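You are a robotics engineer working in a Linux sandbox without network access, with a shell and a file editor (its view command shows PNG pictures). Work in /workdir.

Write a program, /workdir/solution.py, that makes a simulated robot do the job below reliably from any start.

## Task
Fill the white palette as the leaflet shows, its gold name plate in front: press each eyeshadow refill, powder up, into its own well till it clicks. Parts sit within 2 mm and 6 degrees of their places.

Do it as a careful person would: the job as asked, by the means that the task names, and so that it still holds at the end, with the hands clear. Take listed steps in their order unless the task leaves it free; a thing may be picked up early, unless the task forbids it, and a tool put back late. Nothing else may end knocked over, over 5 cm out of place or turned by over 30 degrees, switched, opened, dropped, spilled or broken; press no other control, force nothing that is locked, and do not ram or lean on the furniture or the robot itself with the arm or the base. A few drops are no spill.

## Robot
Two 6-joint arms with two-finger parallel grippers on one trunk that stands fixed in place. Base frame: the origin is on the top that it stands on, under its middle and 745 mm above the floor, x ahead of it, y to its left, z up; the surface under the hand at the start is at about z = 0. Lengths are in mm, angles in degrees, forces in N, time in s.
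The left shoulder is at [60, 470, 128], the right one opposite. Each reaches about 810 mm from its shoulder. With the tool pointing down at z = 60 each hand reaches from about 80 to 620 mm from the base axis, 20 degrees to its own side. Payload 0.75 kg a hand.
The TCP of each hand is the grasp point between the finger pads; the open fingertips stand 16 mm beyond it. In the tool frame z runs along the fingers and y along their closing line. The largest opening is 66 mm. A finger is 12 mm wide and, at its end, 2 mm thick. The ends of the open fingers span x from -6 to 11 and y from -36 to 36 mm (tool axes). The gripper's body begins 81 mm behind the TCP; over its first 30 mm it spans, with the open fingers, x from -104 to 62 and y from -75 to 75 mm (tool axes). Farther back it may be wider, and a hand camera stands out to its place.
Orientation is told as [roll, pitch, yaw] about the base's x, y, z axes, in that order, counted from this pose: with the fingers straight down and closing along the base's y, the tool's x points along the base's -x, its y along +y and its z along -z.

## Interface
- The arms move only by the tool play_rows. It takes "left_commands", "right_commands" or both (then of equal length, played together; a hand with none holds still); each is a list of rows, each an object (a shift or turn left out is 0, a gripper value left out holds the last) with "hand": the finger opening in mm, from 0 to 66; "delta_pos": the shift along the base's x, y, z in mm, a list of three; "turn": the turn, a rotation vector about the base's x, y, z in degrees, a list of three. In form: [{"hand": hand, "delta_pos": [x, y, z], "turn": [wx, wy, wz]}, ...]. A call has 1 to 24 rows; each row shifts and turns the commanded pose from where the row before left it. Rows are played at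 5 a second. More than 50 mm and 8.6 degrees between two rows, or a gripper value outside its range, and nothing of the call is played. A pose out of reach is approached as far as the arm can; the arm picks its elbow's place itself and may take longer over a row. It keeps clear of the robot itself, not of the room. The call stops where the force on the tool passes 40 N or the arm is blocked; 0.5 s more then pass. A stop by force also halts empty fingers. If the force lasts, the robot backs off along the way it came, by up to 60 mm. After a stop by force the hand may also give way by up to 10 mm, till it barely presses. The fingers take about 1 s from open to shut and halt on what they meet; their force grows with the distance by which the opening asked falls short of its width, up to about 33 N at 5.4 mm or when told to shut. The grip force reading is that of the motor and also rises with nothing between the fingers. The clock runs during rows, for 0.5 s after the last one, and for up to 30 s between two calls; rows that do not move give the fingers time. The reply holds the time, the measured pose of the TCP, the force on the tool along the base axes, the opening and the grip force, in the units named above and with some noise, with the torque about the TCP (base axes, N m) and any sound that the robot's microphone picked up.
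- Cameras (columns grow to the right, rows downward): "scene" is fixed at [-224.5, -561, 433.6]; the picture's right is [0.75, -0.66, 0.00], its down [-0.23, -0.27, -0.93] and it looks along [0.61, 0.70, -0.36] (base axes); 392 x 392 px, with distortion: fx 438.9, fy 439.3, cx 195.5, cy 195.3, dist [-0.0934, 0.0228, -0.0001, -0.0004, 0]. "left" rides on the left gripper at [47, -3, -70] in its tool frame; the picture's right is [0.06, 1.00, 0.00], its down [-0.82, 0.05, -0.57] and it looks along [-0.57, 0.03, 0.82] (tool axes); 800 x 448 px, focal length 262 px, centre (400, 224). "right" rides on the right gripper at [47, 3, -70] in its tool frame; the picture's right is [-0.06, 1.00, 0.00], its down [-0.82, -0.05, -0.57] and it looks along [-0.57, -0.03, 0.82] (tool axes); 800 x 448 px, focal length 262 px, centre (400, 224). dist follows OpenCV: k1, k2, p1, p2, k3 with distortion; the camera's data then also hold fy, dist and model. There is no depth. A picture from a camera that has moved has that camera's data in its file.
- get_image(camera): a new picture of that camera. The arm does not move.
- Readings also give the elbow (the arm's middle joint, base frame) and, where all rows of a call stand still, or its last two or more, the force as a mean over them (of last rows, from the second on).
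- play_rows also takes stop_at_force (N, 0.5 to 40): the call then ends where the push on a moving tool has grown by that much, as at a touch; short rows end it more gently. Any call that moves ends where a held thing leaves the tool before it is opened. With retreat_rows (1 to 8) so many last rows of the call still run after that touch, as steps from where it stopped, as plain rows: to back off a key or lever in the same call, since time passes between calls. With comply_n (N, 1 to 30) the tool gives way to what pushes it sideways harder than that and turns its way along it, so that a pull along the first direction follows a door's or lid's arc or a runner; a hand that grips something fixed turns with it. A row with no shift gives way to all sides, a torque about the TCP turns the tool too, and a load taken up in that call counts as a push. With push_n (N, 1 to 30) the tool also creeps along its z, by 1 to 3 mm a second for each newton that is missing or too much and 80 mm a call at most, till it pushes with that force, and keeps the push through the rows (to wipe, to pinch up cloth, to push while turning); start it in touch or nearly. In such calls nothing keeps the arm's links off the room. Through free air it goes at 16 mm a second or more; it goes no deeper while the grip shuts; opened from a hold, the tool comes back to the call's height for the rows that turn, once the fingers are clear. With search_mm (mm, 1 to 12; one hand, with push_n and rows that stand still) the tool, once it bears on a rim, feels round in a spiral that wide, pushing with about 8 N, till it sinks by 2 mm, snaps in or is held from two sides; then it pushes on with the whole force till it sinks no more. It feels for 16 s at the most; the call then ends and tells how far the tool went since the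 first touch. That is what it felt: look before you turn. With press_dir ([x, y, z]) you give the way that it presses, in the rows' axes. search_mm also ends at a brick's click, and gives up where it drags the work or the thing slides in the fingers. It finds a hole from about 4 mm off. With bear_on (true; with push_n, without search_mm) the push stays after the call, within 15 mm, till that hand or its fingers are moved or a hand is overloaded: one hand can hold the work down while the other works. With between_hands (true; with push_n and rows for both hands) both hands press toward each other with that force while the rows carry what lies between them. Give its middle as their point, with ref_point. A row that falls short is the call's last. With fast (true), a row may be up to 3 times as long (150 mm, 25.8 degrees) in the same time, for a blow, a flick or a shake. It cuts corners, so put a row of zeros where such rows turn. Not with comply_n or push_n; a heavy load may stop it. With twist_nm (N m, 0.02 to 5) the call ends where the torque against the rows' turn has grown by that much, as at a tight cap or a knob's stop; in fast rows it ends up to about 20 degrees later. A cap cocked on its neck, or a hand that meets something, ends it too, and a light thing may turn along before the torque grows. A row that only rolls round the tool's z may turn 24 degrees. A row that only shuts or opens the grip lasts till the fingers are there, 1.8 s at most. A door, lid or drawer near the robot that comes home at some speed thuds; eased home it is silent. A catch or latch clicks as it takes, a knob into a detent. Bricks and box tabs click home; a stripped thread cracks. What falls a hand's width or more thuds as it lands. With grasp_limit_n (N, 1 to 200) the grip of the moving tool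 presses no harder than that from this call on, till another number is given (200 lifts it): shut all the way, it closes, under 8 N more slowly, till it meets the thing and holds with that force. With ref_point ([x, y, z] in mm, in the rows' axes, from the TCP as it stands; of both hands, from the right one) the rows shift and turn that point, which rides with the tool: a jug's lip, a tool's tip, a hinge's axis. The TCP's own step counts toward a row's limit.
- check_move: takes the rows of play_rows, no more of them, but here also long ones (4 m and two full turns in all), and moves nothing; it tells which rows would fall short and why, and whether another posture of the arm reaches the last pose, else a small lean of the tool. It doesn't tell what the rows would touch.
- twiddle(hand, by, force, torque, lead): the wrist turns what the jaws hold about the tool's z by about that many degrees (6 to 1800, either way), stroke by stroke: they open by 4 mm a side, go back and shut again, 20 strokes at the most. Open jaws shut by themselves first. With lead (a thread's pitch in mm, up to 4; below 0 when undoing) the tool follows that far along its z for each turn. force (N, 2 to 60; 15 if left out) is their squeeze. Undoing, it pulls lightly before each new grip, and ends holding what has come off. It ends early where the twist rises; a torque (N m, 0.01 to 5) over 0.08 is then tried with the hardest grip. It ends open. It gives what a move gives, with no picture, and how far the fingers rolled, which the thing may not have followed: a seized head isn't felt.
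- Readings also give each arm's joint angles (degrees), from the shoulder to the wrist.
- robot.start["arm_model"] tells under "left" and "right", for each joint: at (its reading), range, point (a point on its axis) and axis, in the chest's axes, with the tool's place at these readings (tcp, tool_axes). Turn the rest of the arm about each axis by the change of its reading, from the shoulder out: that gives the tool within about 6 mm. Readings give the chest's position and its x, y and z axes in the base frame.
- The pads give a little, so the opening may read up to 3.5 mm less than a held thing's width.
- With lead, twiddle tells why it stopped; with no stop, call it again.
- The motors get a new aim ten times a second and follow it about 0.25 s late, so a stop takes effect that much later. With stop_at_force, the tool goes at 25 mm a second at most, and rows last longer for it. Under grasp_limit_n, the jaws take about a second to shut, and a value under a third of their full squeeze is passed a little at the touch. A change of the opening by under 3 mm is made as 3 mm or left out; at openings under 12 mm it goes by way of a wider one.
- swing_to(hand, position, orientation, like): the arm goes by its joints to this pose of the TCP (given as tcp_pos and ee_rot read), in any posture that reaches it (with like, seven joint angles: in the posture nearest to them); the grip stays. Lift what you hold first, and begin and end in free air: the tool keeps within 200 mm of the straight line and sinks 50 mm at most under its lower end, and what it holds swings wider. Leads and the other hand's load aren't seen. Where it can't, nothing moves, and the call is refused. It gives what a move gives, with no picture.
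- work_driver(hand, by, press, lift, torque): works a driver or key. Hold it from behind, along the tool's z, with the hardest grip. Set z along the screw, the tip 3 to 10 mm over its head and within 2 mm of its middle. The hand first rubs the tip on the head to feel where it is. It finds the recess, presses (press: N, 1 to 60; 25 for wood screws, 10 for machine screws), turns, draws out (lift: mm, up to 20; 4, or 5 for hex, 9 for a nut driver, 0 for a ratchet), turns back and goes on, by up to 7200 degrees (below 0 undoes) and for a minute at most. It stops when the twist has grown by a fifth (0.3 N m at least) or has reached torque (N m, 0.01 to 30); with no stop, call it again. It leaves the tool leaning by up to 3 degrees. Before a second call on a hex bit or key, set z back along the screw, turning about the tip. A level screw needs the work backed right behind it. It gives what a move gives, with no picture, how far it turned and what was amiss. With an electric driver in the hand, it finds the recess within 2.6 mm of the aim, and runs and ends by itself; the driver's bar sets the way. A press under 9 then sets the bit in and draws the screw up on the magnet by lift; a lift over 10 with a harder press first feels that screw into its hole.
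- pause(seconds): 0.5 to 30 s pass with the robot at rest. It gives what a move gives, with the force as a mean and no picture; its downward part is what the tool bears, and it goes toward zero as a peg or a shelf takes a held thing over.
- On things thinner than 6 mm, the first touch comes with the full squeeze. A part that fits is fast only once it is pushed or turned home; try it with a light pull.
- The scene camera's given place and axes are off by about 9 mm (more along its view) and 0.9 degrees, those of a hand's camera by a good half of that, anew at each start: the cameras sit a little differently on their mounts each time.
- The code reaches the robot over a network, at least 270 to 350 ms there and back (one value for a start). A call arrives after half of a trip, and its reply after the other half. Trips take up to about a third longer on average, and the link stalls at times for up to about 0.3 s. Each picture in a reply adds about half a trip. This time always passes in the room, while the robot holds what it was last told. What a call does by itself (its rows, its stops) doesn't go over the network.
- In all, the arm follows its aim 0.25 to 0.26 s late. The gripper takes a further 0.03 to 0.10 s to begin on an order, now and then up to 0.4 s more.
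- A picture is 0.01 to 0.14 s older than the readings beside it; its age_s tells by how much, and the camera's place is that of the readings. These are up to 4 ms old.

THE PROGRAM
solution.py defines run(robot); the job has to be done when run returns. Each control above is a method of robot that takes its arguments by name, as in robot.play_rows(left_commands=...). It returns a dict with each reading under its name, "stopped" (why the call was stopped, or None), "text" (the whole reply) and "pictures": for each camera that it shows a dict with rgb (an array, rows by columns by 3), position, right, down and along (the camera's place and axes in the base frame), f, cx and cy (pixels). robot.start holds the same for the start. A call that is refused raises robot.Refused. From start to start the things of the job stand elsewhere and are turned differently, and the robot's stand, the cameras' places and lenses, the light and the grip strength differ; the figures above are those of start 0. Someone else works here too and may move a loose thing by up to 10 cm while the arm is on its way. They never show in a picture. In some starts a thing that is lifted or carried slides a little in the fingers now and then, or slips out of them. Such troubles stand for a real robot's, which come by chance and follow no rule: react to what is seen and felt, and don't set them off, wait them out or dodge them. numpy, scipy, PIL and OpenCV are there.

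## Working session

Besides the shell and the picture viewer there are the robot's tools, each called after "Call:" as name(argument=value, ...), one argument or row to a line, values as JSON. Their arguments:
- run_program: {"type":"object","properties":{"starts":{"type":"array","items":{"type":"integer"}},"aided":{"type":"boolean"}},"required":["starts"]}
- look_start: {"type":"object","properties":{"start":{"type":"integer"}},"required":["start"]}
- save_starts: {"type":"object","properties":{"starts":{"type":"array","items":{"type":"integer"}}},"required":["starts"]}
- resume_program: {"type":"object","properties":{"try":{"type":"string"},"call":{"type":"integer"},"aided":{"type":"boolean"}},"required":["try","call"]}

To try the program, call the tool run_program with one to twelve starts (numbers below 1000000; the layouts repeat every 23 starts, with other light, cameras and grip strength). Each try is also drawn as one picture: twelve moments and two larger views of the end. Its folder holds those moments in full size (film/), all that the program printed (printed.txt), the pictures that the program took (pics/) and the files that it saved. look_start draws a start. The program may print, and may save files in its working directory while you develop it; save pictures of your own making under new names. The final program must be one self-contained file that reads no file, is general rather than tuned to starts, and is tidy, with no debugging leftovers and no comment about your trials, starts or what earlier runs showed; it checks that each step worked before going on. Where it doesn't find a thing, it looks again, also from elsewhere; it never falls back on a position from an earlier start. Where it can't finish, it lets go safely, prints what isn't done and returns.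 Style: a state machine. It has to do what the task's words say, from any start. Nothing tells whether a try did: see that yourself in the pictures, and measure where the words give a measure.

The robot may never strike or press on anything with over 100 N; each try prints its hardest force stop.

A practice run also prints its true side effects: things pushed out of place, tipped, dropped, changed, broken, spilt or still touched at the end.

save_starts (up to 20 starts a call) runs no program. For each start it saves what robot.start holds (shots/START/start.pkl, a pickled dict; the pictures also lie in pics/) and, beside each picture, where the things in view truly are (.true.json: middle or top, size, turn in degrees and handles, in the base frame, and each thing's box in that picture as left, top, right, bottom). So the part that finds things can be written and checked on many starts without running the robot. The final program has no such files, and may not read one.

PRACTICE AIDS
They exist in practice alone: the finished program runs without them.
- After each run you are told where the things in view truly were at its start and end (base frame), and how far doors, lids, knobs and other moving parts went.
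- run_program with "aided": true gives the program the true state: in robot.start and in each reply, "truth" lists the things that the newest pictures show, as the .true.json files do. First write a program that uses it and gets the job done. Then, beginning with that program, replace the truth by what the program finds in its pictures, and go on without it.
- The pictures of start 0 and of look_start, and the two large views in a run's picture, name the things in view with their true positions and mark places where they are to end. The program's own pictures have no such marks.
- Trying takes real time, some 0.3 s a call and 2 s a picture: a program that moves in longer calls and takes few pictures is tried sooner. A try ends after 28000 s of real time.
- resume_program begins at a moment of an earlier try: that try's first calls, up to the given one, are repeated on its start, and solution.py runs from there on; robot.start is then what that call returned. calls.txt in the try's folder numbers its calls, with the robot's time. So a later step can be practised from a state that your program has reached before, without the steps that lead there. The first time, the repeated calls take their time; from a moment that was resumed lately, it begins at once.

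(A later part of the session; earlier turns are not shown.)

View /workdir/runs/003_start4/pics/000_right.png

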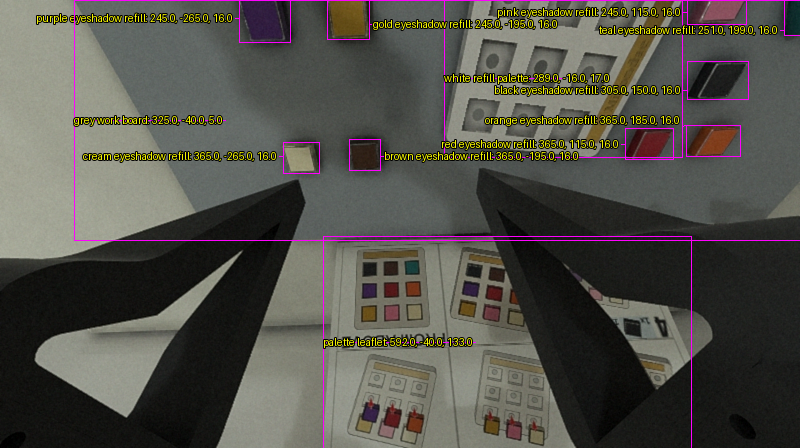

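View /workdir/runs/003_start4/pics/000_left.png

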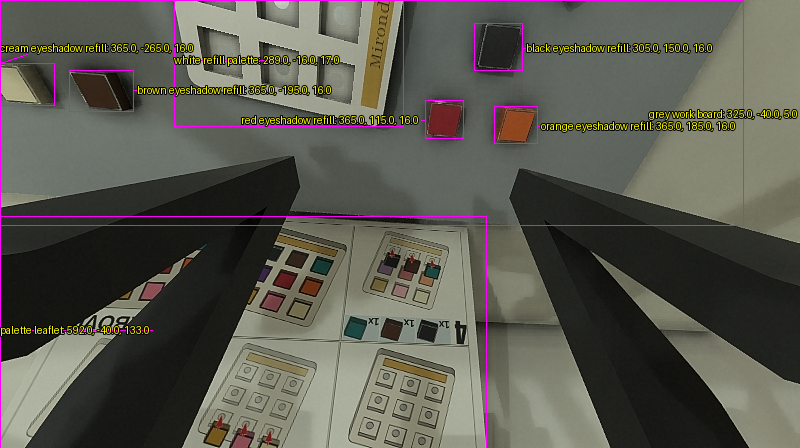

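```bash
cd /workdir; cat > solution.py <<'EOF'
import numpy as np, pickle
from scipy.spatial.transform import Rotation as Rot

def run(robot):
    print([m for m in dir(robot) if not m.startswith('_')])
    s = robot.start
    print(s.keys())
    log=[]
    def mv(hand, d, turn=(0,0,0), n=None, grip=None, still=0):
        d=np.array(d,float); turn=np.array(turn,float)
        n = n or max(1,int(np.ceil(max(np.linalg.norm(d)/30, np.linalg.norm(turn)/6))))
        row={'delta_pos':list(d/n),'turn':list(turn/n)}
        if grip is not None: row['hand']=grip
        r=robot.play_rows(**{hand+'_commands':[row]*n+[{}]*still})
        print('mv',hand,d,turn,'->',r['t'],r[hand+'_tcp_pos'],r[hand+'_ee_rot'],r[hand+'_wrist_force'],r['stopped'],list(r.get('pictures',{}).keys()))
        return r
    def pic(c):
        r=robot.get_image(camera=c)
        log.append((c,r))
        return r
    r=mv('left',[0,100,0])
    print(r['text'])
    p=np.array(s['right_tcp_pos'])
    r=mv('right',np.array([300,10,200])-p)
    r=pic('right'); print(r['text'])
    r=mv('right',[0,0,0],still=3)
    r=mv('right',[0,0,0],[0,20,0]);r=pic('right')
    r=mv('right',[0,0,0],[0,15,0]);r=pic('right')
    r=mv('right',[0,0,0],[0,-35,0]);r=pic('right')
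    r=mv('right',[0,0,-80]);r=pic('right')
    r=mv('right',[0,0,-40]);r=pic('right')
    for k in range(4): r=mv('right',[1,0,0])
    for k in range(6): r=mv('right',[-1,0,0])
    for k in range(4): r=mv('right',[0,1,0])
    for k in range(6): r=mv('right',[0,-1,0])
    r=pic('right')
    r=mv('right',[0,0,60])
    r=mv('right',[-55,-155,0])
    r=mv('right',[0,0,-60]);r=pic('right')
    r=mv('right',[0,0,100]);
    pickle.dump(log,open('log.pkl','wb'))
EOF
```

```text
(no output)
```

Call:
run_program(
  starts=[0],
  aided=true,
)

```text
start 0: the program ran to its end; ended at 42 s after 40 calls; force stops 0; side effects: none; picture: runs/004_start0/film.png
truly, at the start (base frame, mm): white refill palette middle [279.0, 9.0, 17.0], turned -105.0 degrees; cream eyeshadow refill middle [365.0, -215.0, 16.0], turned -90.0 degrees; pink eyeshadow refill middle [245.0, 165.0, 16.0], turned -90.0 degrees; gold eyeshadow refill middle [245.0, -145.0, 16.0], turned -90.0 degrees; orange eyeshadow refill middle [365.0, 235.0, 16.0], turned -90.0 degrees; red eyeshadow refill middle [348.0, 176.0, 16.0], turned -179.0 degrees; purple eyeshadow refill middle [245.0, -215.0, 16.0], turned -90.0 degrees; teal eyeshadow refill middle [248.0, 246.0, 16.0], turned 117.0 degrees; brown eyeshadow refill middle [365.0, -145.0, 16.0], turned -90.0 degrees; black eyeshadow refill middle [305.0, 200.0, 16.0], turned -90.0 degrees; grey work board middle [325.0, 10.0, 5.0], turned -90.0 degrees; palette leaflet middle [592.0, 10.0, 133.0], turned -90.0 degrees
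truly, at the end (base frame, mm): white refill palette middle [279.0, 9.0, 17.0], turned -105.0 degrees; cream eyeshadow refill middle [365.0, -215.0, 16.0], turned -90.0 degrees; pink eyeshadow refill middle [245.0, 165.0, 16.0], turned -90.0 degrees; gold eyeshadow refill middle [245.0, -145.0, 16.0], turned -90.0 degrees; orange eyeshadow refill middle [365.0, 235.0, 16.0], turned -90.0 degrees; red eyeshadow refill middle [348.0, 176.0, 16.0], turned -179.0 degrees; purple eyeshadow refill middle [245.0, -215.0, 16.0], turned -90.0 degrees; teal eyeshadow refill middle [248.0, 246.0, 16.0], turned 117.0 degrees; brown eyeshadow refill middle [365.0, -145.0, 16.0], turned -90.0 degrees; black eyeshadow refill middle [305.0, 200.0, 16.0], turned -90.0 degrees; grey work board middle [325.0, 10.0, 5.0], turned -90.0 degrees; palette leaflet middle [592.0, 10.0, 133.0], turned -90.0 degrees
0.] -> 15.6 [297.1, 6.7, 81.8] [-0.2, -30.5, 0.4] [-1.7, -0.5, 3.5] None []
mv right [1. 0. 0.] [0. 0. 0.] -> 16.6 [298.1, 6.2, 81.0] [-0.4, -30.5, 0.4] [-1.9, -5.7, 1.0] None []
mv right [1. 0. 0.] [0. 0. 0.] -> 17.6 [298.9, 5.6, 80.6] [-0.4, -30.5, 0.3] [-1.4, -4.1, 2.6] None []
mv right [1. 0. 0.] [0. 0. 0.] -> 18.6 [299.8, 5.4, 80.5] [-0.4, -30.5, 0.3] [-1.3, -1.7, 3.2] None []
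mv right [-1.  0.  0.] [0. 0. 0.] -> 19.6 [300.1, 5.3, 80.4] [-0.5, -30.5, 0.3] [-0.5, -3.3, 2.0] None []
mv right [-1.  0.  0.] [0. 0. 0.] -> 20.6 [300.1, 5.2, 80.2] [-0.5, -30.5, 0.3] [1.0, 1.6, 1.5] None []
mv right [-1.  0.  0.] [0. 0. 0.] -> 21.6 [299.9, 5.2, 80.0] [-0.5, -30.5, 0.4] [1.1, 1.8, 2.1] None []
mv right [-1.  0.  0.] [0. 0. 0.] -> 22.6 [298.5, 5.2, 79.6] [-0.5, -30.4, 0.3] [2.1, 5.9, 4.3] None []
mv right [-1.  0.  0.] [0. 0. 0.] -> 23.6 [296.9, 5.6, 78.9] [-0.5, -30.4, 0.3] [2.5, 4.5, 2.5] None []
mv right [-1.  0.  0.] [0. 0. 0.] -> 24.6 [296.4, 5.2, 78.0] [-0.6, -30.4, 0.3] [2.3, 6.0, 2.6] None []
mv right [0. 1. 0.] [0. 0. 0.] -> 25.6 [296.3, 5.1, 77.8] [-0.7, -30.4, 0.4] [0.3, -1.4, 1.4] None []
mv right [0. 1. 0.] [0. 0. 0.] -> 26.6 [295.9, 5.3, 77.7] [-0.7, -30.4, 0.4] [-0.7, -5.8, 0.2] None []
mv right [0. 1. 0.] [0. 0. 0.] -> 27.6 [295.9, 5.4, 77.7] [-0.7, -30.4, 0.5] [-1.6, -8.6, -0.1] None []
mv right [0. 1. 0.] [0. 0. 0.] -> 28.6 [296.0, 5.8, 77.6] [-0.7, -30.4, 0.4] [-3.8, -15.3, -0.8] None []
mv right [ 0. -1.  0.] [0. 0. 0.] -> 29.6 [296.0, 6.0, 77.7] [-0.6, -30.4, 0.4] [-2.2, -9.1, 0.4] None []
mv right [ 0. -1.  0.] [0. 0. 0.] -> 30.6 [296.0, 6.1, 77.7] [-0.6, -30.4, 0.4] [-0.7, -3.3, 1.4] None []
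mv right [ 0. -1.  0.] [0. 0. 0.] -> 31.6 [295.8, 5.7, 77.2] [-0.7, -30.4, 0.5] [2.2, 6.9, 2.7] None []
mv right [ 0. -1.  0.] [0. 0. 0.] -> 32.6 [295.5, 5.2, 76.3] [-0.9, -30.4, 0.5] [1.7, 8.2, 2.7] None []
mv right [ 0. -1.  0.] [0. 0. 0.] -> 33.6 [295.2, 4.0, 75.0] [-1.2, -30.3, 0.7] [3.0, 9.2, 3.0] None []
mv right [ 0. -1.  0.] [0. 0. 0.] -> 34.6 [295.0, 3.8, 74.0] [-1.2, -30.3, 0.8] [1.7, 10.1, 2.0] None []
mv right [ 0.  0. 60.] [0. 0. 0.] -> 36.3 [295.3, 0.4, 118.9] [-3.0, -30.0, 1.7] [-0.2, -1.8, -7.0] None []
mv right [ -55. -155.    0.] [0. 0. 0.] -> 38.3 [240.9, -150.3, 136.9] [-1.6, -30.3, 0.7] [2.8, 10.4, 1.4] None []
mv right [  0.   0. -60.] [0. 0. 0.] -> 39.5 [241.3, -150.5, 85.7] [0.1, -30.7, 0.1] [-0.8, 3.1, 4.3] None []
mv right [  0.   0. 100.] [0. 0. 0.] -> 41.5 [242.1, -149.4, 168.6] [-2.2, -30.3, 1.1] [0.2, -1.0, -6.9] None []
```

```bash
cd /workdir; ls -R runs/004_start0 | head -60; head -c 5000 runs/004_start0/printed.txt; head -5 runs/004_start0/calls.txt
```

```text
runs/004_start0:
calls.txt
film
film.png
log.pkl
pics
printed.txt
solution.py

runs/004_start0/film:
00_0s.png
01_5s.png
02_5s.png
03_11s.png
04_17s.png
05_23s.png
06_23s.png
07_29s.png
08_34s.png
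09_40s.png
10_40s.png
11_42s.png

runs/004_start0/pics:
000_left.json
000_left.png
000_right.json
000_right.png
000_scene.json
000_scene.png
003_right.json
003_right.png
007_right.json
007_right.png
009_right.json
009_right.png
012_right.json
012_right.png
014_right.json
014_right.png
016_right.json
016_right.png
041_right.json
041_right.png
046_right.json
046_right.png
['Refused', 'start']
dict_keys(['stopped', 'text', 't', 'left_tcp_pos', 'left_ee_rot', 'left_wrist_force', 'left_torque', 'left_opening', 'left_gripper_force', 'left_joint angles', 'left_elbow', 'right_tcp_pos', 'right_ee_rot', 'right_wrist_force', 'right_torque', 'right_opening', 'right_gripper_force', 'right_joint angles', 'right_elbow', 'chest position', 'chest axes', 'truth', 'pictures', 'arm_model'])
mv left [  0. 100.   0.] [0. 0. 0.] -> 1.5 [306.2, 276.5, 281.5] [0.9, 1.1, -0.1] [8.6, -7.6, 7.6] None []
t: 1.5
left_tcp_pos: [306.2, 276.5, 281.5]
left_ee_rot: [0.9, 1.1, -0.1]
left_wrist_force: [8.6, -7.6, 7.6]
left_torque: [0.19, 0.22, 0.03]
left_opening: 66.0
left_gripper_force: 0.1
left_joint angles: [38.2, -7.1, 0.0, 87.9, 0.0, 100.7, 38.0]
left_elbow: [76.9, 456.1, 433.0]
right_tcp_pos: [271.2, -103.9, 275.8]
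right_ee_rot: [-0.8, 0.4, 0.1]
right_wrist_force: [-3.4, -5.2, -4.5]
right_torque: [0.21, -0.05, 0.0]
right_opening: 66.0
right_gripper_force: 0.0
right_joint angles: [60.0, 14.9, 0.0, 61.0, 0.0, 105.0, 59.9]
right_elbow: [127.1, -353.0, 403.0]
left joints allow a turn about the tool's z of: [210.0, -130.0]
chest position: [0.2, -0.0, 128.0]
chest axes: [[1.0, 0.0, 0.0], [0.0, 1.0, 0.0], [0.0, 0.0, 1.0]]
mv right [ 28.8 113.4 -75.6] [0. 0. 0.] -> 3.3 [302.0, 8.0, 201.8] [-0.9, 0.4, 0.1] [-7.3, -12.6, -4.8] None []
taken
mv right [0. 0. 0.] [0. 0. 0.] -> 5.4 [302.4, 8.9, 201.8] [-0.7, 0.3, 0.1] [-4.3, -11.5, -4.4] None []
mv right [0. 0. 0.] [ 0. 20.  0.] -> 6.8 [299.2, 7.9, 200.1] [-0.5, 3.6, 0.1] [-3.0, -4.9, 0.1] None []
mv right [0. 0. 0.] [ 0. 15.  0.] -> 8.2 [298.5, 6.8, 200.1] [-0.6, 4.1, 0.2] [-3.0, -6.3, -0.7] None []
mv right [0. 0. 0.] [  0. -35.   0.] -> 10.7 [299.1, 10.1, 182.3] [-2.6, -29.6, 1.4] [6.5, 20.7, 4.3] None []
mv right [  0.   0. -80.] [0. 0. 0.] -> 12.5 [297.3, 5.6, 115.9] [-1.0, -30.3, 0.5] [2.4, 7.8, 3.1] None []
mv right [  0.   0. -40.] [0. 0. 0.] -> 14.2 [297.3, 7.0, 83.7] [-0.2, -30.5, 0.3] [0.6, 3.7, 5.4] None []
mv right [1. 0. 0.] [0. 0. 0.] -> 15.6 [297.1, 6.7, 81.8] [-0.2, -30.5, 0.4] [-1.7, -0.5, 3.5] None []
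mv right [1. 0. 0.] [0. 0. 0.] -> 16.6 [298.1, 6.2, 81.0] [-0.4, -30.5, 0.4] [-1.9, -5.7, 1.0] None []
mv right [1. 0. 0.] [0. 0. 0.] -> 17.6 [298.9, 5.6, 80.6] [-0.4, -30.5, 0.3] [-1.4, -4.1, 2.6] None []
mv right [1. 0. 0.] [0. 0. 0.] -> 18.6 [299.8, 5.4, 80.5] [-0.4, -30.5, 0.3] [-1.3, -1.7, 3.2] None []
mv right [-1.  0.  0.] [0. 0. 0.] -> 19.6 [300.1, 5.3, 80.4] [-0.5, -30.5, 0.3] [-0.5, -3.3, 2.0] None []
mv right [-1.  0.  0.] [0. 0. 0.] -> 20.6 [300.1, 5.2, 80.2] [-0.5, -30.5, 0.3] [1.0, 1.6, 1.5] None []
mv right [-1.  0.  0.] [0. 0. 0.] -> 21.6 [299.9, 5.2, 80.0] [-0.5, -30.5, 0.4] [1.1, 1.8, 2.1] None []
mv right [-1.  0.  0.] [0. 0. 0.] -> 22.6 [298.5, 5.2, 79.6] [-0.5, -30.4, 0.3] [2.1, 5.9, 4.3] None []
mv right [-1.  0.  0.] [0. 0. 0.] -> 23.6 [296.9, 5.6, 78.9] [-0.5, -30.4, 0.3] [2.5, 4.5, 2.5] None []
mv right [-1.  0.  0.] [0. 0. 0.] -> 24.6 [296.4, 5.2, 78.0] [-0.6, -30.4, 0.3] [2.3, 6.0, 2.6] None []
mv right [0. 1. 0.] [0. 0. 0.] -> 25.6 [296.3, 5.1, 77.8] [-0.7, -30.4, 0.4] [0.3, -1.4, 1.4] None []
mv right [0. 1. 0.] [0. 0. 0.] -> 26.6 [295.9, 5.3, 77.7] [-0.7, -30.4, 0.4] [-0.7, -5.8, 0.2] None []
mv right [0. 1. 0.] [0. 0. 0.] -> 27.6 [295.9, 5.4, 77.7] [-0.7, -30.4, 0.5] [-1.6, -8.6, -0.1] None []
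mv right [0. 1. 0.] [0. 0. 0.] -> 28.6 [296.0, 5.8, 77.6] [-0.7, -30.4, 0.4] [-3.8, -15.3, -0.8] None []
mv right [ 0. -1.  0.] [0. 0. 0.] -> 29.6 [296.0, 6.0, 77.7] [-0.6, -30.4, 0.4] [-2.2, -9.1, 0.4] None []
mv right [ 0. -1.  0.] [0. 0. 0.] -> 30.6 [296.0, 6.1, 77.7] [-0.6, -30.4, 0.4] [-0.7, -3.3, 1.4] None []
mv right [ 0. -1.  0.] [0. 0. 0.] -> 31.6 [295.8, 5.7, 77.2] [-0.7, -30.4, 0.5] [2.2, 6.9, 2.7] None []
mv right [ 0. -1.  0.] [0. 0. 0.] -> 32.6 [295.5, 5.2, 76.3] [-0.9, -30.4, 0.5] [1.7, 8.2, 2.7] None []
mv right [ 0. -1.  0.] [0. 0. 0.] -> 33.6 [295.2, 4.0, 75.0] [-1.2, -30.3, 0.7] [3.0, 9.2, 3.0] None []
mv right [ 0. -1.  0.] [0. 0. 0.] -> 34.6 [295.0, 3.8, 74.0] [-1.2, -30.3, 0.8] [1.7, 10.1, 2.0] None []
mv right [ 0.  0. 60.] [0. 0. 0.] -> 36.3 [295.3, 0.4, 118.9] [-3.0, -30.0, 1.7] [-0.2, -1.8, -7.0] None []
mv right [ -55. -155.    0.] [0. 0. 0.] -> 38.3 [240.9, -150.3, 136.9] [-1.6, -30.3, 0.7] [2.8, 10.4, 1.4] None []
mv right [  0.   0. -60.] [0. 0. 0.] -> 39.5 [241.3, -150.5, 85.7] [0.1, -30.7, 0.1] [-0.8, 3.1, 4.3] None []
mv right [  0.   0. 100.] [0. 0. 0.] -> 41.5 [242.1, -149.4, 168.6] [-2.2, -30.3, 1.1] [0.2, -1.0, -6.9] None []
1 1.5 s play_rows
2 3.3 s play_rows
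3 3.6 s get_image
4 5.4 s play_rows
5 6.8 s play_rows
```

```bash
cd /workdir; python3 -c "
import cv2,numpy as np
ims=[cv2.imread(f'runs/004_start0/pics/{n}_right.png')[::-1,::-1] for n in ['003','012','016','046']]
cv2.imwrite('dev/v.png',np.vstack([np.hstack(ims[:2]),np.hstack(ims[2:])]))
"
```

```text
(no output)
```

View /workdir/dev/v.png

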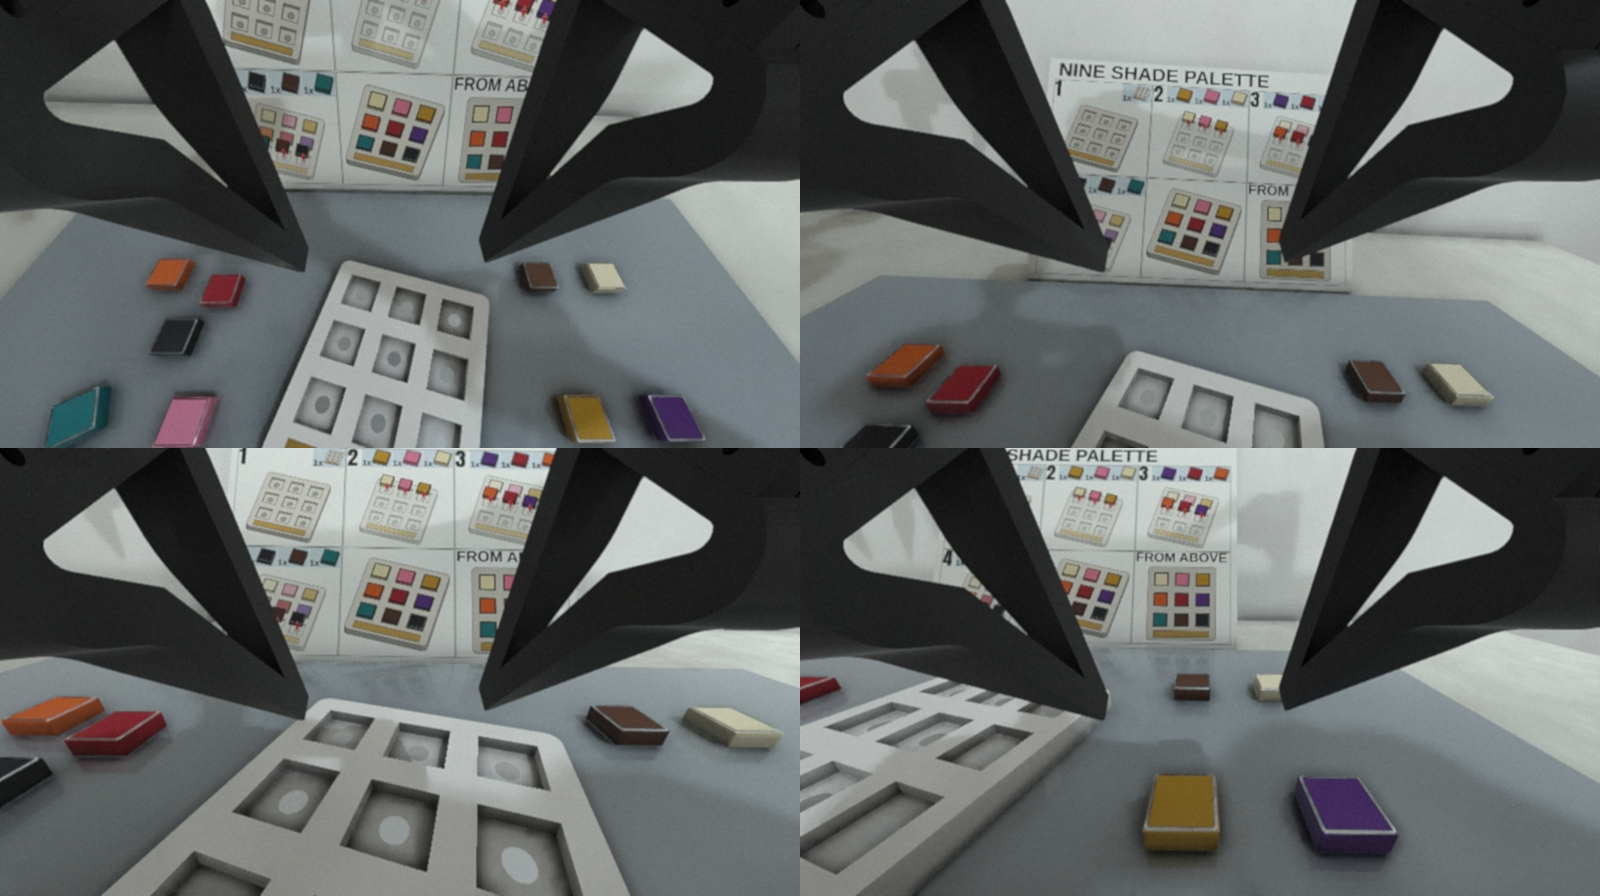

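```bash
cd /workdir; cat > solution.py <<'EOF'
import numpy as np, pickle
from scipy.spatial.transform import Rotation as Rot

def run(robot):
    s = robot.start
    log=[('start',None,{k:v for k,v in s.items()})]
    cmd={h:np.array(s[h+'_tcp_pos']) for h in ('left','right')}
    def mv(hand, d, turn=(0,0,0), n=None, grip=None, still=0, **kw):
        d=np.array(d,float); turn=np.array(turn,float)
        n = n or max(1,int(np.ceil(max(np.linalg.norm(d)/30, np.linalg.norm(turn)/6))))
        row={'delta_pos':list(d/n),'turn':list(turn/n)}
        if grip is not None: row['hand']=grip
        r=robot.play_rows(**{hand+'_commands':[row]*n+[{}]*still},**kw)
        cmd[hand]=cmd[hand]+d
        log.append(('mv',(hand,d,turn,n,still),r))
        print('mv',hand,d.round(1),turn,'->',r['t'],np.round(r[hand+'_tcp_pos']-cmd[hand],1),r[hand+'_ee_rot'],r[hand+'_wrist_force'],r[hand+'_joint angles'],r['stopped'])
        return r
    def to(hand,p,**kw): return mv(hand,np.array(p)-cmd[hand],**kw)
    def pic(c):
        r=robot.get_image(camera=c)
        log.append(('pic',c,r))
        return r
    print(robot.check_move(right_commands=[{'turn':[0,20,0]}])['text'])
    mv('left',[0,100,0])
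    for p in [[230,10,200],[230,10,140],[250,10,100],[279,9,70],[240,9,70],[240,-30,70],[310,40,70],[310,-30,70]]:
        to('right',p,still=3); pic('right')
    to('right',[245,-145,100],still=3);pic('right')
    to('right',[245,-145,60],still=3);pic('right')
    to('right',[245,-145,200],still=3);pic('right')
    to('right',[245,-245,200],still=3);pic('right')
    for p in [[230,10,200],[230,10,140],[250,10,100],[279,9,70],[240,9,70],[240,-30,70],[310,40,70],[310,-30,70]]:
        to('left',p,still=3); pic('left')
    to('left',[245,165,100],still=3);pic('left')
    to('left',[245,165,60],still=3);pic('left')
    to('left',[245,200,200],still=3);pic('left')
    pickle.dump(log,open('log.pkl','wb'))
EOF
```

```text
(no output)
```

Call:
run_program(
  starts=[7],
  aided=true,
)

```text
start 7: the program ran to its end; ended at 62 s after 48 calls; force stops 0; side effects: none; picture: runs/005_start7/film.png
truly, at the start (base frame, mm): white refill palette middle [297.0, 10.0, 17.0], turned -90.0 degrees; cream eyeshadow refill middle [365.0, -215.0, 16.0], turned -90.0 degrees; pink eyeshadow refill middle [245.0, 165.0, 16.0], turned -90.0 degrees; gold eyeshadow refill middle [245.0, -145.0, 16.0], turned -90.0 degrees; orange eyeshadow refill middle [365.0, 235.0, 16.0], turned -90.0 degrees; red eyeshadow refill middle [365.0, 165.0, 16.0], turned -90.0 degrees; purple eyeshadow refill middle [245.0, -215.0, 16.0], turned -90.0 degrees; teal eyeshadow refill middle [259.0, 217.0, 16.0], turned -81.0 degrees; brown eyeshadow refill middle [365.0, -145.0, 16.0], turned -90.0 degrees; black eyeshadow refill middle [305.0, 200.0, 16.0], turned -90.0 degrees; grey work board middle [325.0, 10.0, 5.0], turned -90.0 degrees; palette leaflet middle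 [592.0, 10.0, 133.0], turned -90.0 degrees
truly, at the end (base frame, mm): white refill palette middle [297.0, 10.0, 17.0], turned -90.0 degrees; cream eyeshadow refill middle [365.0, -215.0, 16.0], turned -90.0 degrees; pink eyeshadow refill middle [202.0, 125.0, 16.0], turned -77.0 degrees; gold eyeshadow refill middle [245.0, -145.0, 16.0], turned -90.0 degrees; orange eyeshadow refill middle [365.0, 235.0, 16.0], turned -90.0 degrees; red eyeshadow refill middle [365.0, 165.0, 16.0], turned -90.0 degrees; purple eyeshadow refill middle [245.0, -215.0, 16.0], turned -90.0 degrees; teal eyeshadow refill middle [259.0, 217.0, 16.0], turned -81.0 degrees; brown eyeshadow refill middle [365.0, -145.0, 16.0], turned -90.0 degrees; black eyeshadow refill middle [305.0, 200.0, 16.0], turned -90.0 degrees; grey work board middle [325.0, 10.0, 5.0], turned -90.0 degrees; palette leaflet middle [592.0, 10.0, 133.0], turned -90.0 degrees
.0] [6.0, 15.5, -1.8] [68.0, 29.2, 0.0, 81.3, -0.2, 71.9, 68.0] None
mv right [70. 70.  0.] [0. 0. 0.] -> 19.0 [-3.6 -3.4  1.3] [-0.6, 0.0, 0.0] [-8.9, -16.0, -0.9] [64.1, 48.9, 0.0, 42.8, -0.2, 88.8, 64.1] None
mv right [  0. -70.   0.] [0. 0. 0.] -> 21.6 [ -4.5  -4.8 -17.4] [-2.3, 1.0, 0.0] [9.0, 17.3, -1.6] [60.7, 35.1, 0.0, 71.7, -0.2, 75.6, 60.7] None
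mv right [ -65. -115.   30.] [0. 0. 0.] -> 24.5 [-2.  -1.6 -4.8] [-1.7, 0.7, 0.1] [7.1, 11.8, 0.4] [60.6, 8.5, 0.0, 105.3, -0.2, 68.0, 60.6] None
mv right [  0.   0. -40.] [0. 0. 0.] -> 26.8 [-1.8 -1.2  8.8] [0.1, -0.3, 0.1] [0.5, 1.7, 5.9] [60.6, 9.6, 0.0, 109.4, -0.2, 60.8, 60.6] None
mv right [  0.   0. 140.] [0. 0. 0.] -> 29.7 [-1.4 -0.9 -9.3] [-1.8, 0.7, 0.0] [0.9, 0.3, -7.3] [60.6, 4.1, 0.0, 92.1, -0.2, 85.7, 60.6] None
mv right [   0. -100.    0.] [0. 0. 0.] -> 32.5 [0.4 1.7 0.1] [-0.9, 0.5, 0.1] [7.2, 8.8, 3.5] [50.9, -11.5, 0.0, 108.1, -0.2, 84.5, 50.8] None
mv left [ -86.7 -249.7  -68.9] [0. 0. 0.] -> 36.4 [-0.5  2.8  0.3] [0.5, 0.1, 0.0] [-6.0, 17.2, -7.3] [69.7, 27.4, 0.0, 56.2, 0.0, 96.8, 69.6] None
mv left [  0.   0. -60.] [0. 0. 0.] -> 38.7 [-0.5  1.5  2.7] [0.3, 0.1, 0.0] [3.1, -4.6, 5.2] [69.7, 27.4, 0.0, 67.2, 0.0, 85.7, 69.7] None
mv left [ 20.   0. -40.] [0. 0. 0.] -> 41.0 [-2.8  0.4  5.7] [0.0, 0.0, 0.0] [1.7, -3.5, 5.3] [67.8, 29.9, 0.0, 70.3, 0.0, 79.8, 67.8] None
mv left [ 29.  -1. -30.] [0. 0. 0.] -> 43.4 [-5.   3.5  1.2] [0.6, 0.3, 0.0] [-6.9, 12.3, 0.7] [64.9, 33.8, 0.0, 70.2, 0.0, 76.6, 64.9] None
mv left [-39.   0.   0.] [0. 0. 0.] -> 45.7 [ -2.    4.8 -15.8] [2.3, 0.8, 0.1] [6.7, -13.9, -1.4] [68.7, 32.9, 0.0, 75.3, 0.0, 74.2, 68.7] None
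mv left [  0. -39.   0.] [0. 0. 0.] -> 48.0 [-0.4  4.2  0.5] [0.5, 0.1, 0.0] [-6.3, 17.8, -2.3] [70.1, 38.7, 0.0, 61.8, 0.0, 80.0, 70.1] None
mv left [70. 70.  0.] [0. 0. 0.] -> 50.8 [ -2.7   3.3 -15.1] [2.0, 1.1, 0.0] [8.8, -15.9, -1.1] [59.9, 33.5, 0.0, 74.1, 0.0, 74.7, 59.9] None
mv left [  0. -70.   0.] [0. 0. 0.] -> 53.3 [-0.4  4.1 -0.1] [0.5, 0.2, 0.0] [-10.2, 21.3, -2.6] [63.3, 46.4, 0.0, 47.9, 0.0, 86.3, 63.3] None
mv left [-65. 195.  30.] [0. 0. 0.] -> 56.6 [-3.   2.7 -5.1] [1.4, 0.8, 0.0] [6.2, -11.3, -0.5] [59.0, 5.2, 0.0, 109.7, 0.0, 66.7, 58.9] None
mv left [  0.   0. -40.] [0. 0. 0.] -> 58.9 [-2.1  3.5  7.3] [-0.2, -0.2, 0.0] [1.3, -1.3, 5.2] [58.7, 6.6, 0.0, 113.9, 0.0, 59.3, 58.7] None
mv left [  0.  35. 140.] [0. 0. 0.] -> 61.9 [-2.5  1.9 -6.4] [1.6, 1.1, 0.0] [0.4, -2.3, -7.5] [55.7, -4.9, 0.0, 102.3, 0.0, 84.6, 55.7] None
```

```bash
cd /workdir; head -c 2300 runs/005_start7/printed.txt; ls runs/005_start7/pics/*.png | xargs -n1 basename | tr '\n' ' '; cat > dev/mont.py <<'EOF'
import cv2,numpy as np,sys,glob
def mont(ims,cols,scale=1.0,path='/workdir/dev/v.png'):
    ims=[cv2.resize(i,None,fx=scale,fy=scale,interpolation=cv2.INTER_AREA if scale<1 else cv2.INTER_CUBIC) if scale!=1 else i for i in ims]
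    h=max(i.shape[0] for i in ims); w=max(i.shape[1] for i in ims)
    ims=[cv2.copyMakeBorder(np.ascontiguousarray(i),0,h-i.shape[0],0,w-i.shape[1],cv2.BORDER_CONSTANT) for i in ims]
    while len(ims)%cols: ims.append(ims[0]*0)
    cv2.imwrite(path,np.vstack([np.hstack(ims[r:r+cols]) for r in range(0,len(ims),cols)]))
if __name__=='__main__':
    d=sys.argv[1]; cols=int(sys.argv[2]); sc=float(sys.argv[3])
    fs=sorted(glob.glob(d+'/pics/*.png'))
    fs=[f for f in fs if not f.split('/')[-1].startswith('000')]
    idx=[int(a) for a in sys.argv[4:]] or range(len(fs))
    ims=[]
    for i in idx:
        im=cv2.imread(fs[i])
        if 'scene' not in fs[i]: im=im[::-1,::-1].copy()
        cv2.putText(im,f'{i} '+fs[i].split('/')[-1],(5,20),0,0.7,(0,255,255),2)
        ims.append(im)
    mont(ims,cols,sc)
EOF
python3 dev/mont.py runs/005_start7 2 1 1 3 4 9 15 21
```

```text
every row is in reach
mv left [  0. 100.   0.] [0. 0. 0.] -> 1.8 [ 2.1 -3.8 -2.4] [1.0, 1.2, 0.0] [8.7, -9.0, 6.7] [39.6, -3.0, 0.0, 86.2, 0.0, 98.4, 39.5] None
mv right [-91.4 158.8 -74.3] [0. 0. 0.] -> 4.7 [-2.7 -1.9 -0.2] [-0.5, -0.1, 0.1] [-6.8, -19.8, -7.8] [70.8, 32.7, 0.0, 47.4, -0.2, 100.3, 70.6] None
mv right [  0.   0. -60.] [0. 0. 0.] -> 7.0 [-2.4 -1.  -4.5] [-1.2, 0.2, 0.0] [4.2, 10.2, 3.4] [70.8, 32.7, 0.0, 59.9, -0.2, 88.7, 70.7] None
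mv right [ 20.   0. -40.] [0. 0. 0.] -> 9.3 [-4.  -0.4  6.9] [-0.1, -0.2, 0.0] [0.2, 1.9, 5.1] [68.9, 33.9, 0.0, 63.2, -0.2, 83.0, 68.9] None
mv right [ 29.  -1. -30.] [0. 0. 0.] -> 11.7 [-2.6 -2.7  5.5] [-0.4, -0.1, 0.0] [-1.9, -4.3, 2.3] [65.7, 37.4, 0.0, 63.2, -0.2, 79.8, 65.6] None
mv right [-39.   0.   0.] [0. 0. 0.] -> 14.0 [ -0.1  -4.3 -16.9] [-2.5, 0.7, 0.1] [7.1, 17.8, -1.1] [69.3, 36.8, 0.0, 68.6, -0.2, 77.1, 69.3] None
mv right [  0. -39.   0.] [0. 0. 0.] -> 16.3 [ -3.   -3.6 -13.8] [-2.3, 0.7, 0.0] [6.0, 15.5, -1.8] [68.0, 29.2, 0.0, 81.3, -0.2, 71.9, 68.0] None
mv right [70. 70.  0.] [0. 0. 0.] -> 19.0 [-3.6 -3.4  1.3] [-0.6, 0.0, 0.0] [-8.9, -16.0, -0.9] [64.1, 48.9, 0.0, 42.8, -0.2, 88.8, 64.1] None
mv right [  0. -70.   0.] [0. 0. 0.] -> 21.6 [ -4.5  -4.8 -17.4] [-2.3, 1.0, 0.0] [9.0, 17.3, -1.6] [60.7, 35.1, 0.0, 71.7, -0.2, 75.6, 60.7] None
mv right [ -65. -115.   30.] [0. 0. 0.] -> 24.5 [-2.  -1.6 -4.8] [-1.7, 0.7, 0.1] [7.1, 11.8, 0.4] [60.6, 8.5, 0.0, 105.3, -0.2, 68.0, 60.6] None
mv right [  0.   0. -40.] [0. 0. 0.] -> 26.8 [-1.8 -1.2  8.8] [0.1, -0.3, 0.1] [0.5, 1.7, 5.9] [60.6, 9.6, 0.0, 109.4, -0.2, 60.8, 60.6] None
mv right [  0.   0. 140.] [0. 0. 0.] -> 29.7 [-1.4 -0.9 -9.3] [-1.8, 0.7, 0.0] [0.9, 0.3, -7.3] [60.6, 4.1, 0.0, 92.1, -0.2, 85.7, 60.6] None
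mv right [   0. -100.    0.] [0. 0. 0.] -> 32.5 [0.4 1.7 0.1] [-0.9, 0.5, 0.1] [7.2, 8.8, 3.5] [50.9, -11.5, 0.0, 108.1, -0.2, 84.5, 50.8] None
mv left [ -86.7 -249.7  -68.9] [0. 0. 0.] -> 36.4 [-0.5  2.8  0.3] [0.5, 0.1, 0.0] [-6.0, 17.2, -7.3] [69.7, 27.4, 0.0, 56.2, 0.0, 96.8, 69.6] None
mv left [  0.   0. -60.] [0. 0. 0.] -> 38.7 [-0.5  1.5  2.7] [0.3, 0.1, 0.0] [3.1, -4.6, 5.2] [69.7, 27.4, 0.0, 67.2, 0.0, 85.7, 69.7] None
mv left [ 20.   0. -40.] [0. 0. 0.] -> 41.0 [-2.8  0.4  5.7] [0.0, 0.0, 0.0] [1.7, -3.5, 5.3] [67.8, 29.9, 0.0, 70000_left.png 000_right.png 000_scene.png 004_right.png 007_right.png 009_right.png 011_right.png 014_right.png 016_right.png 019_right.png 021_right.png 024_right.png 026_right.png 029_right.png 031_right.png 034_left.png 036_left.png 038_left.png 041_left.png 043_left.png 045_left.png 048_left.png 050_left.png 053_left.png 055_left.png 058_left.png 
```

View /workdir/dev/v.png

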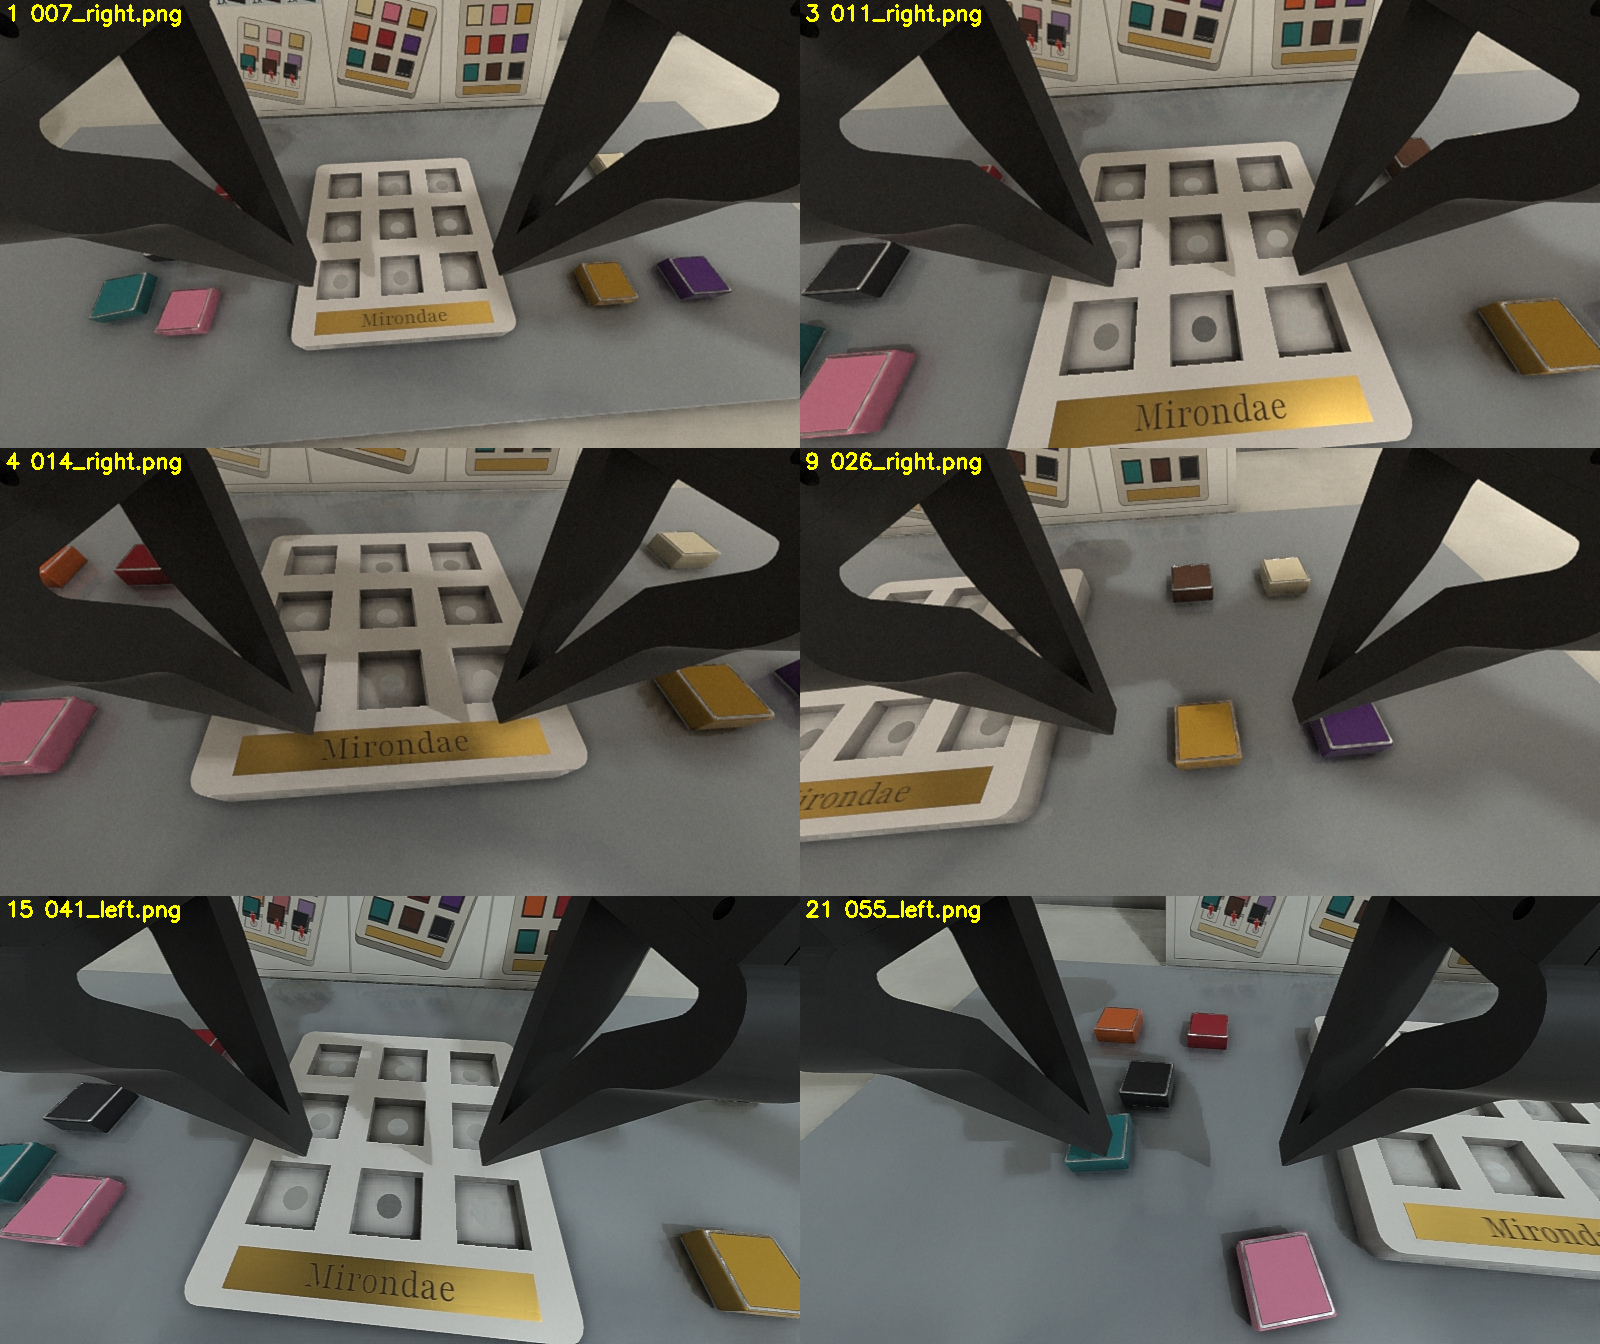

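```bash
cd /workdir; python3 -c "
import cv2,numpy as np
from dev.mont import mont
a=cv2.imread('runs/005_start7/pics/041_left.png')[::-1,::-1]
b=cv2.imread('runs/005_start7/pics/055_left.png')[::-1,::-1]
c=cv2.imread('runs/005_start7/pics/026_right.png')[::-1,::-1]
A=cv2.resize(a[240:448,180:590],None,fx=3.6,fy=3.6,interpolation=cv2.INTER_CUBIC)
B=cv2.resize(b[325:445,425:548],None,fx=6,fy=6,interpolation=cv2.INTER_CUBIC)
C=cv2.resize(c[225:345,350:473],None,fx=6,fy=6,interpolation=cv2.INTER_CUBIC)
mont([A,np.hstack([B,C])],1)
"
```

```text
(no output)
```

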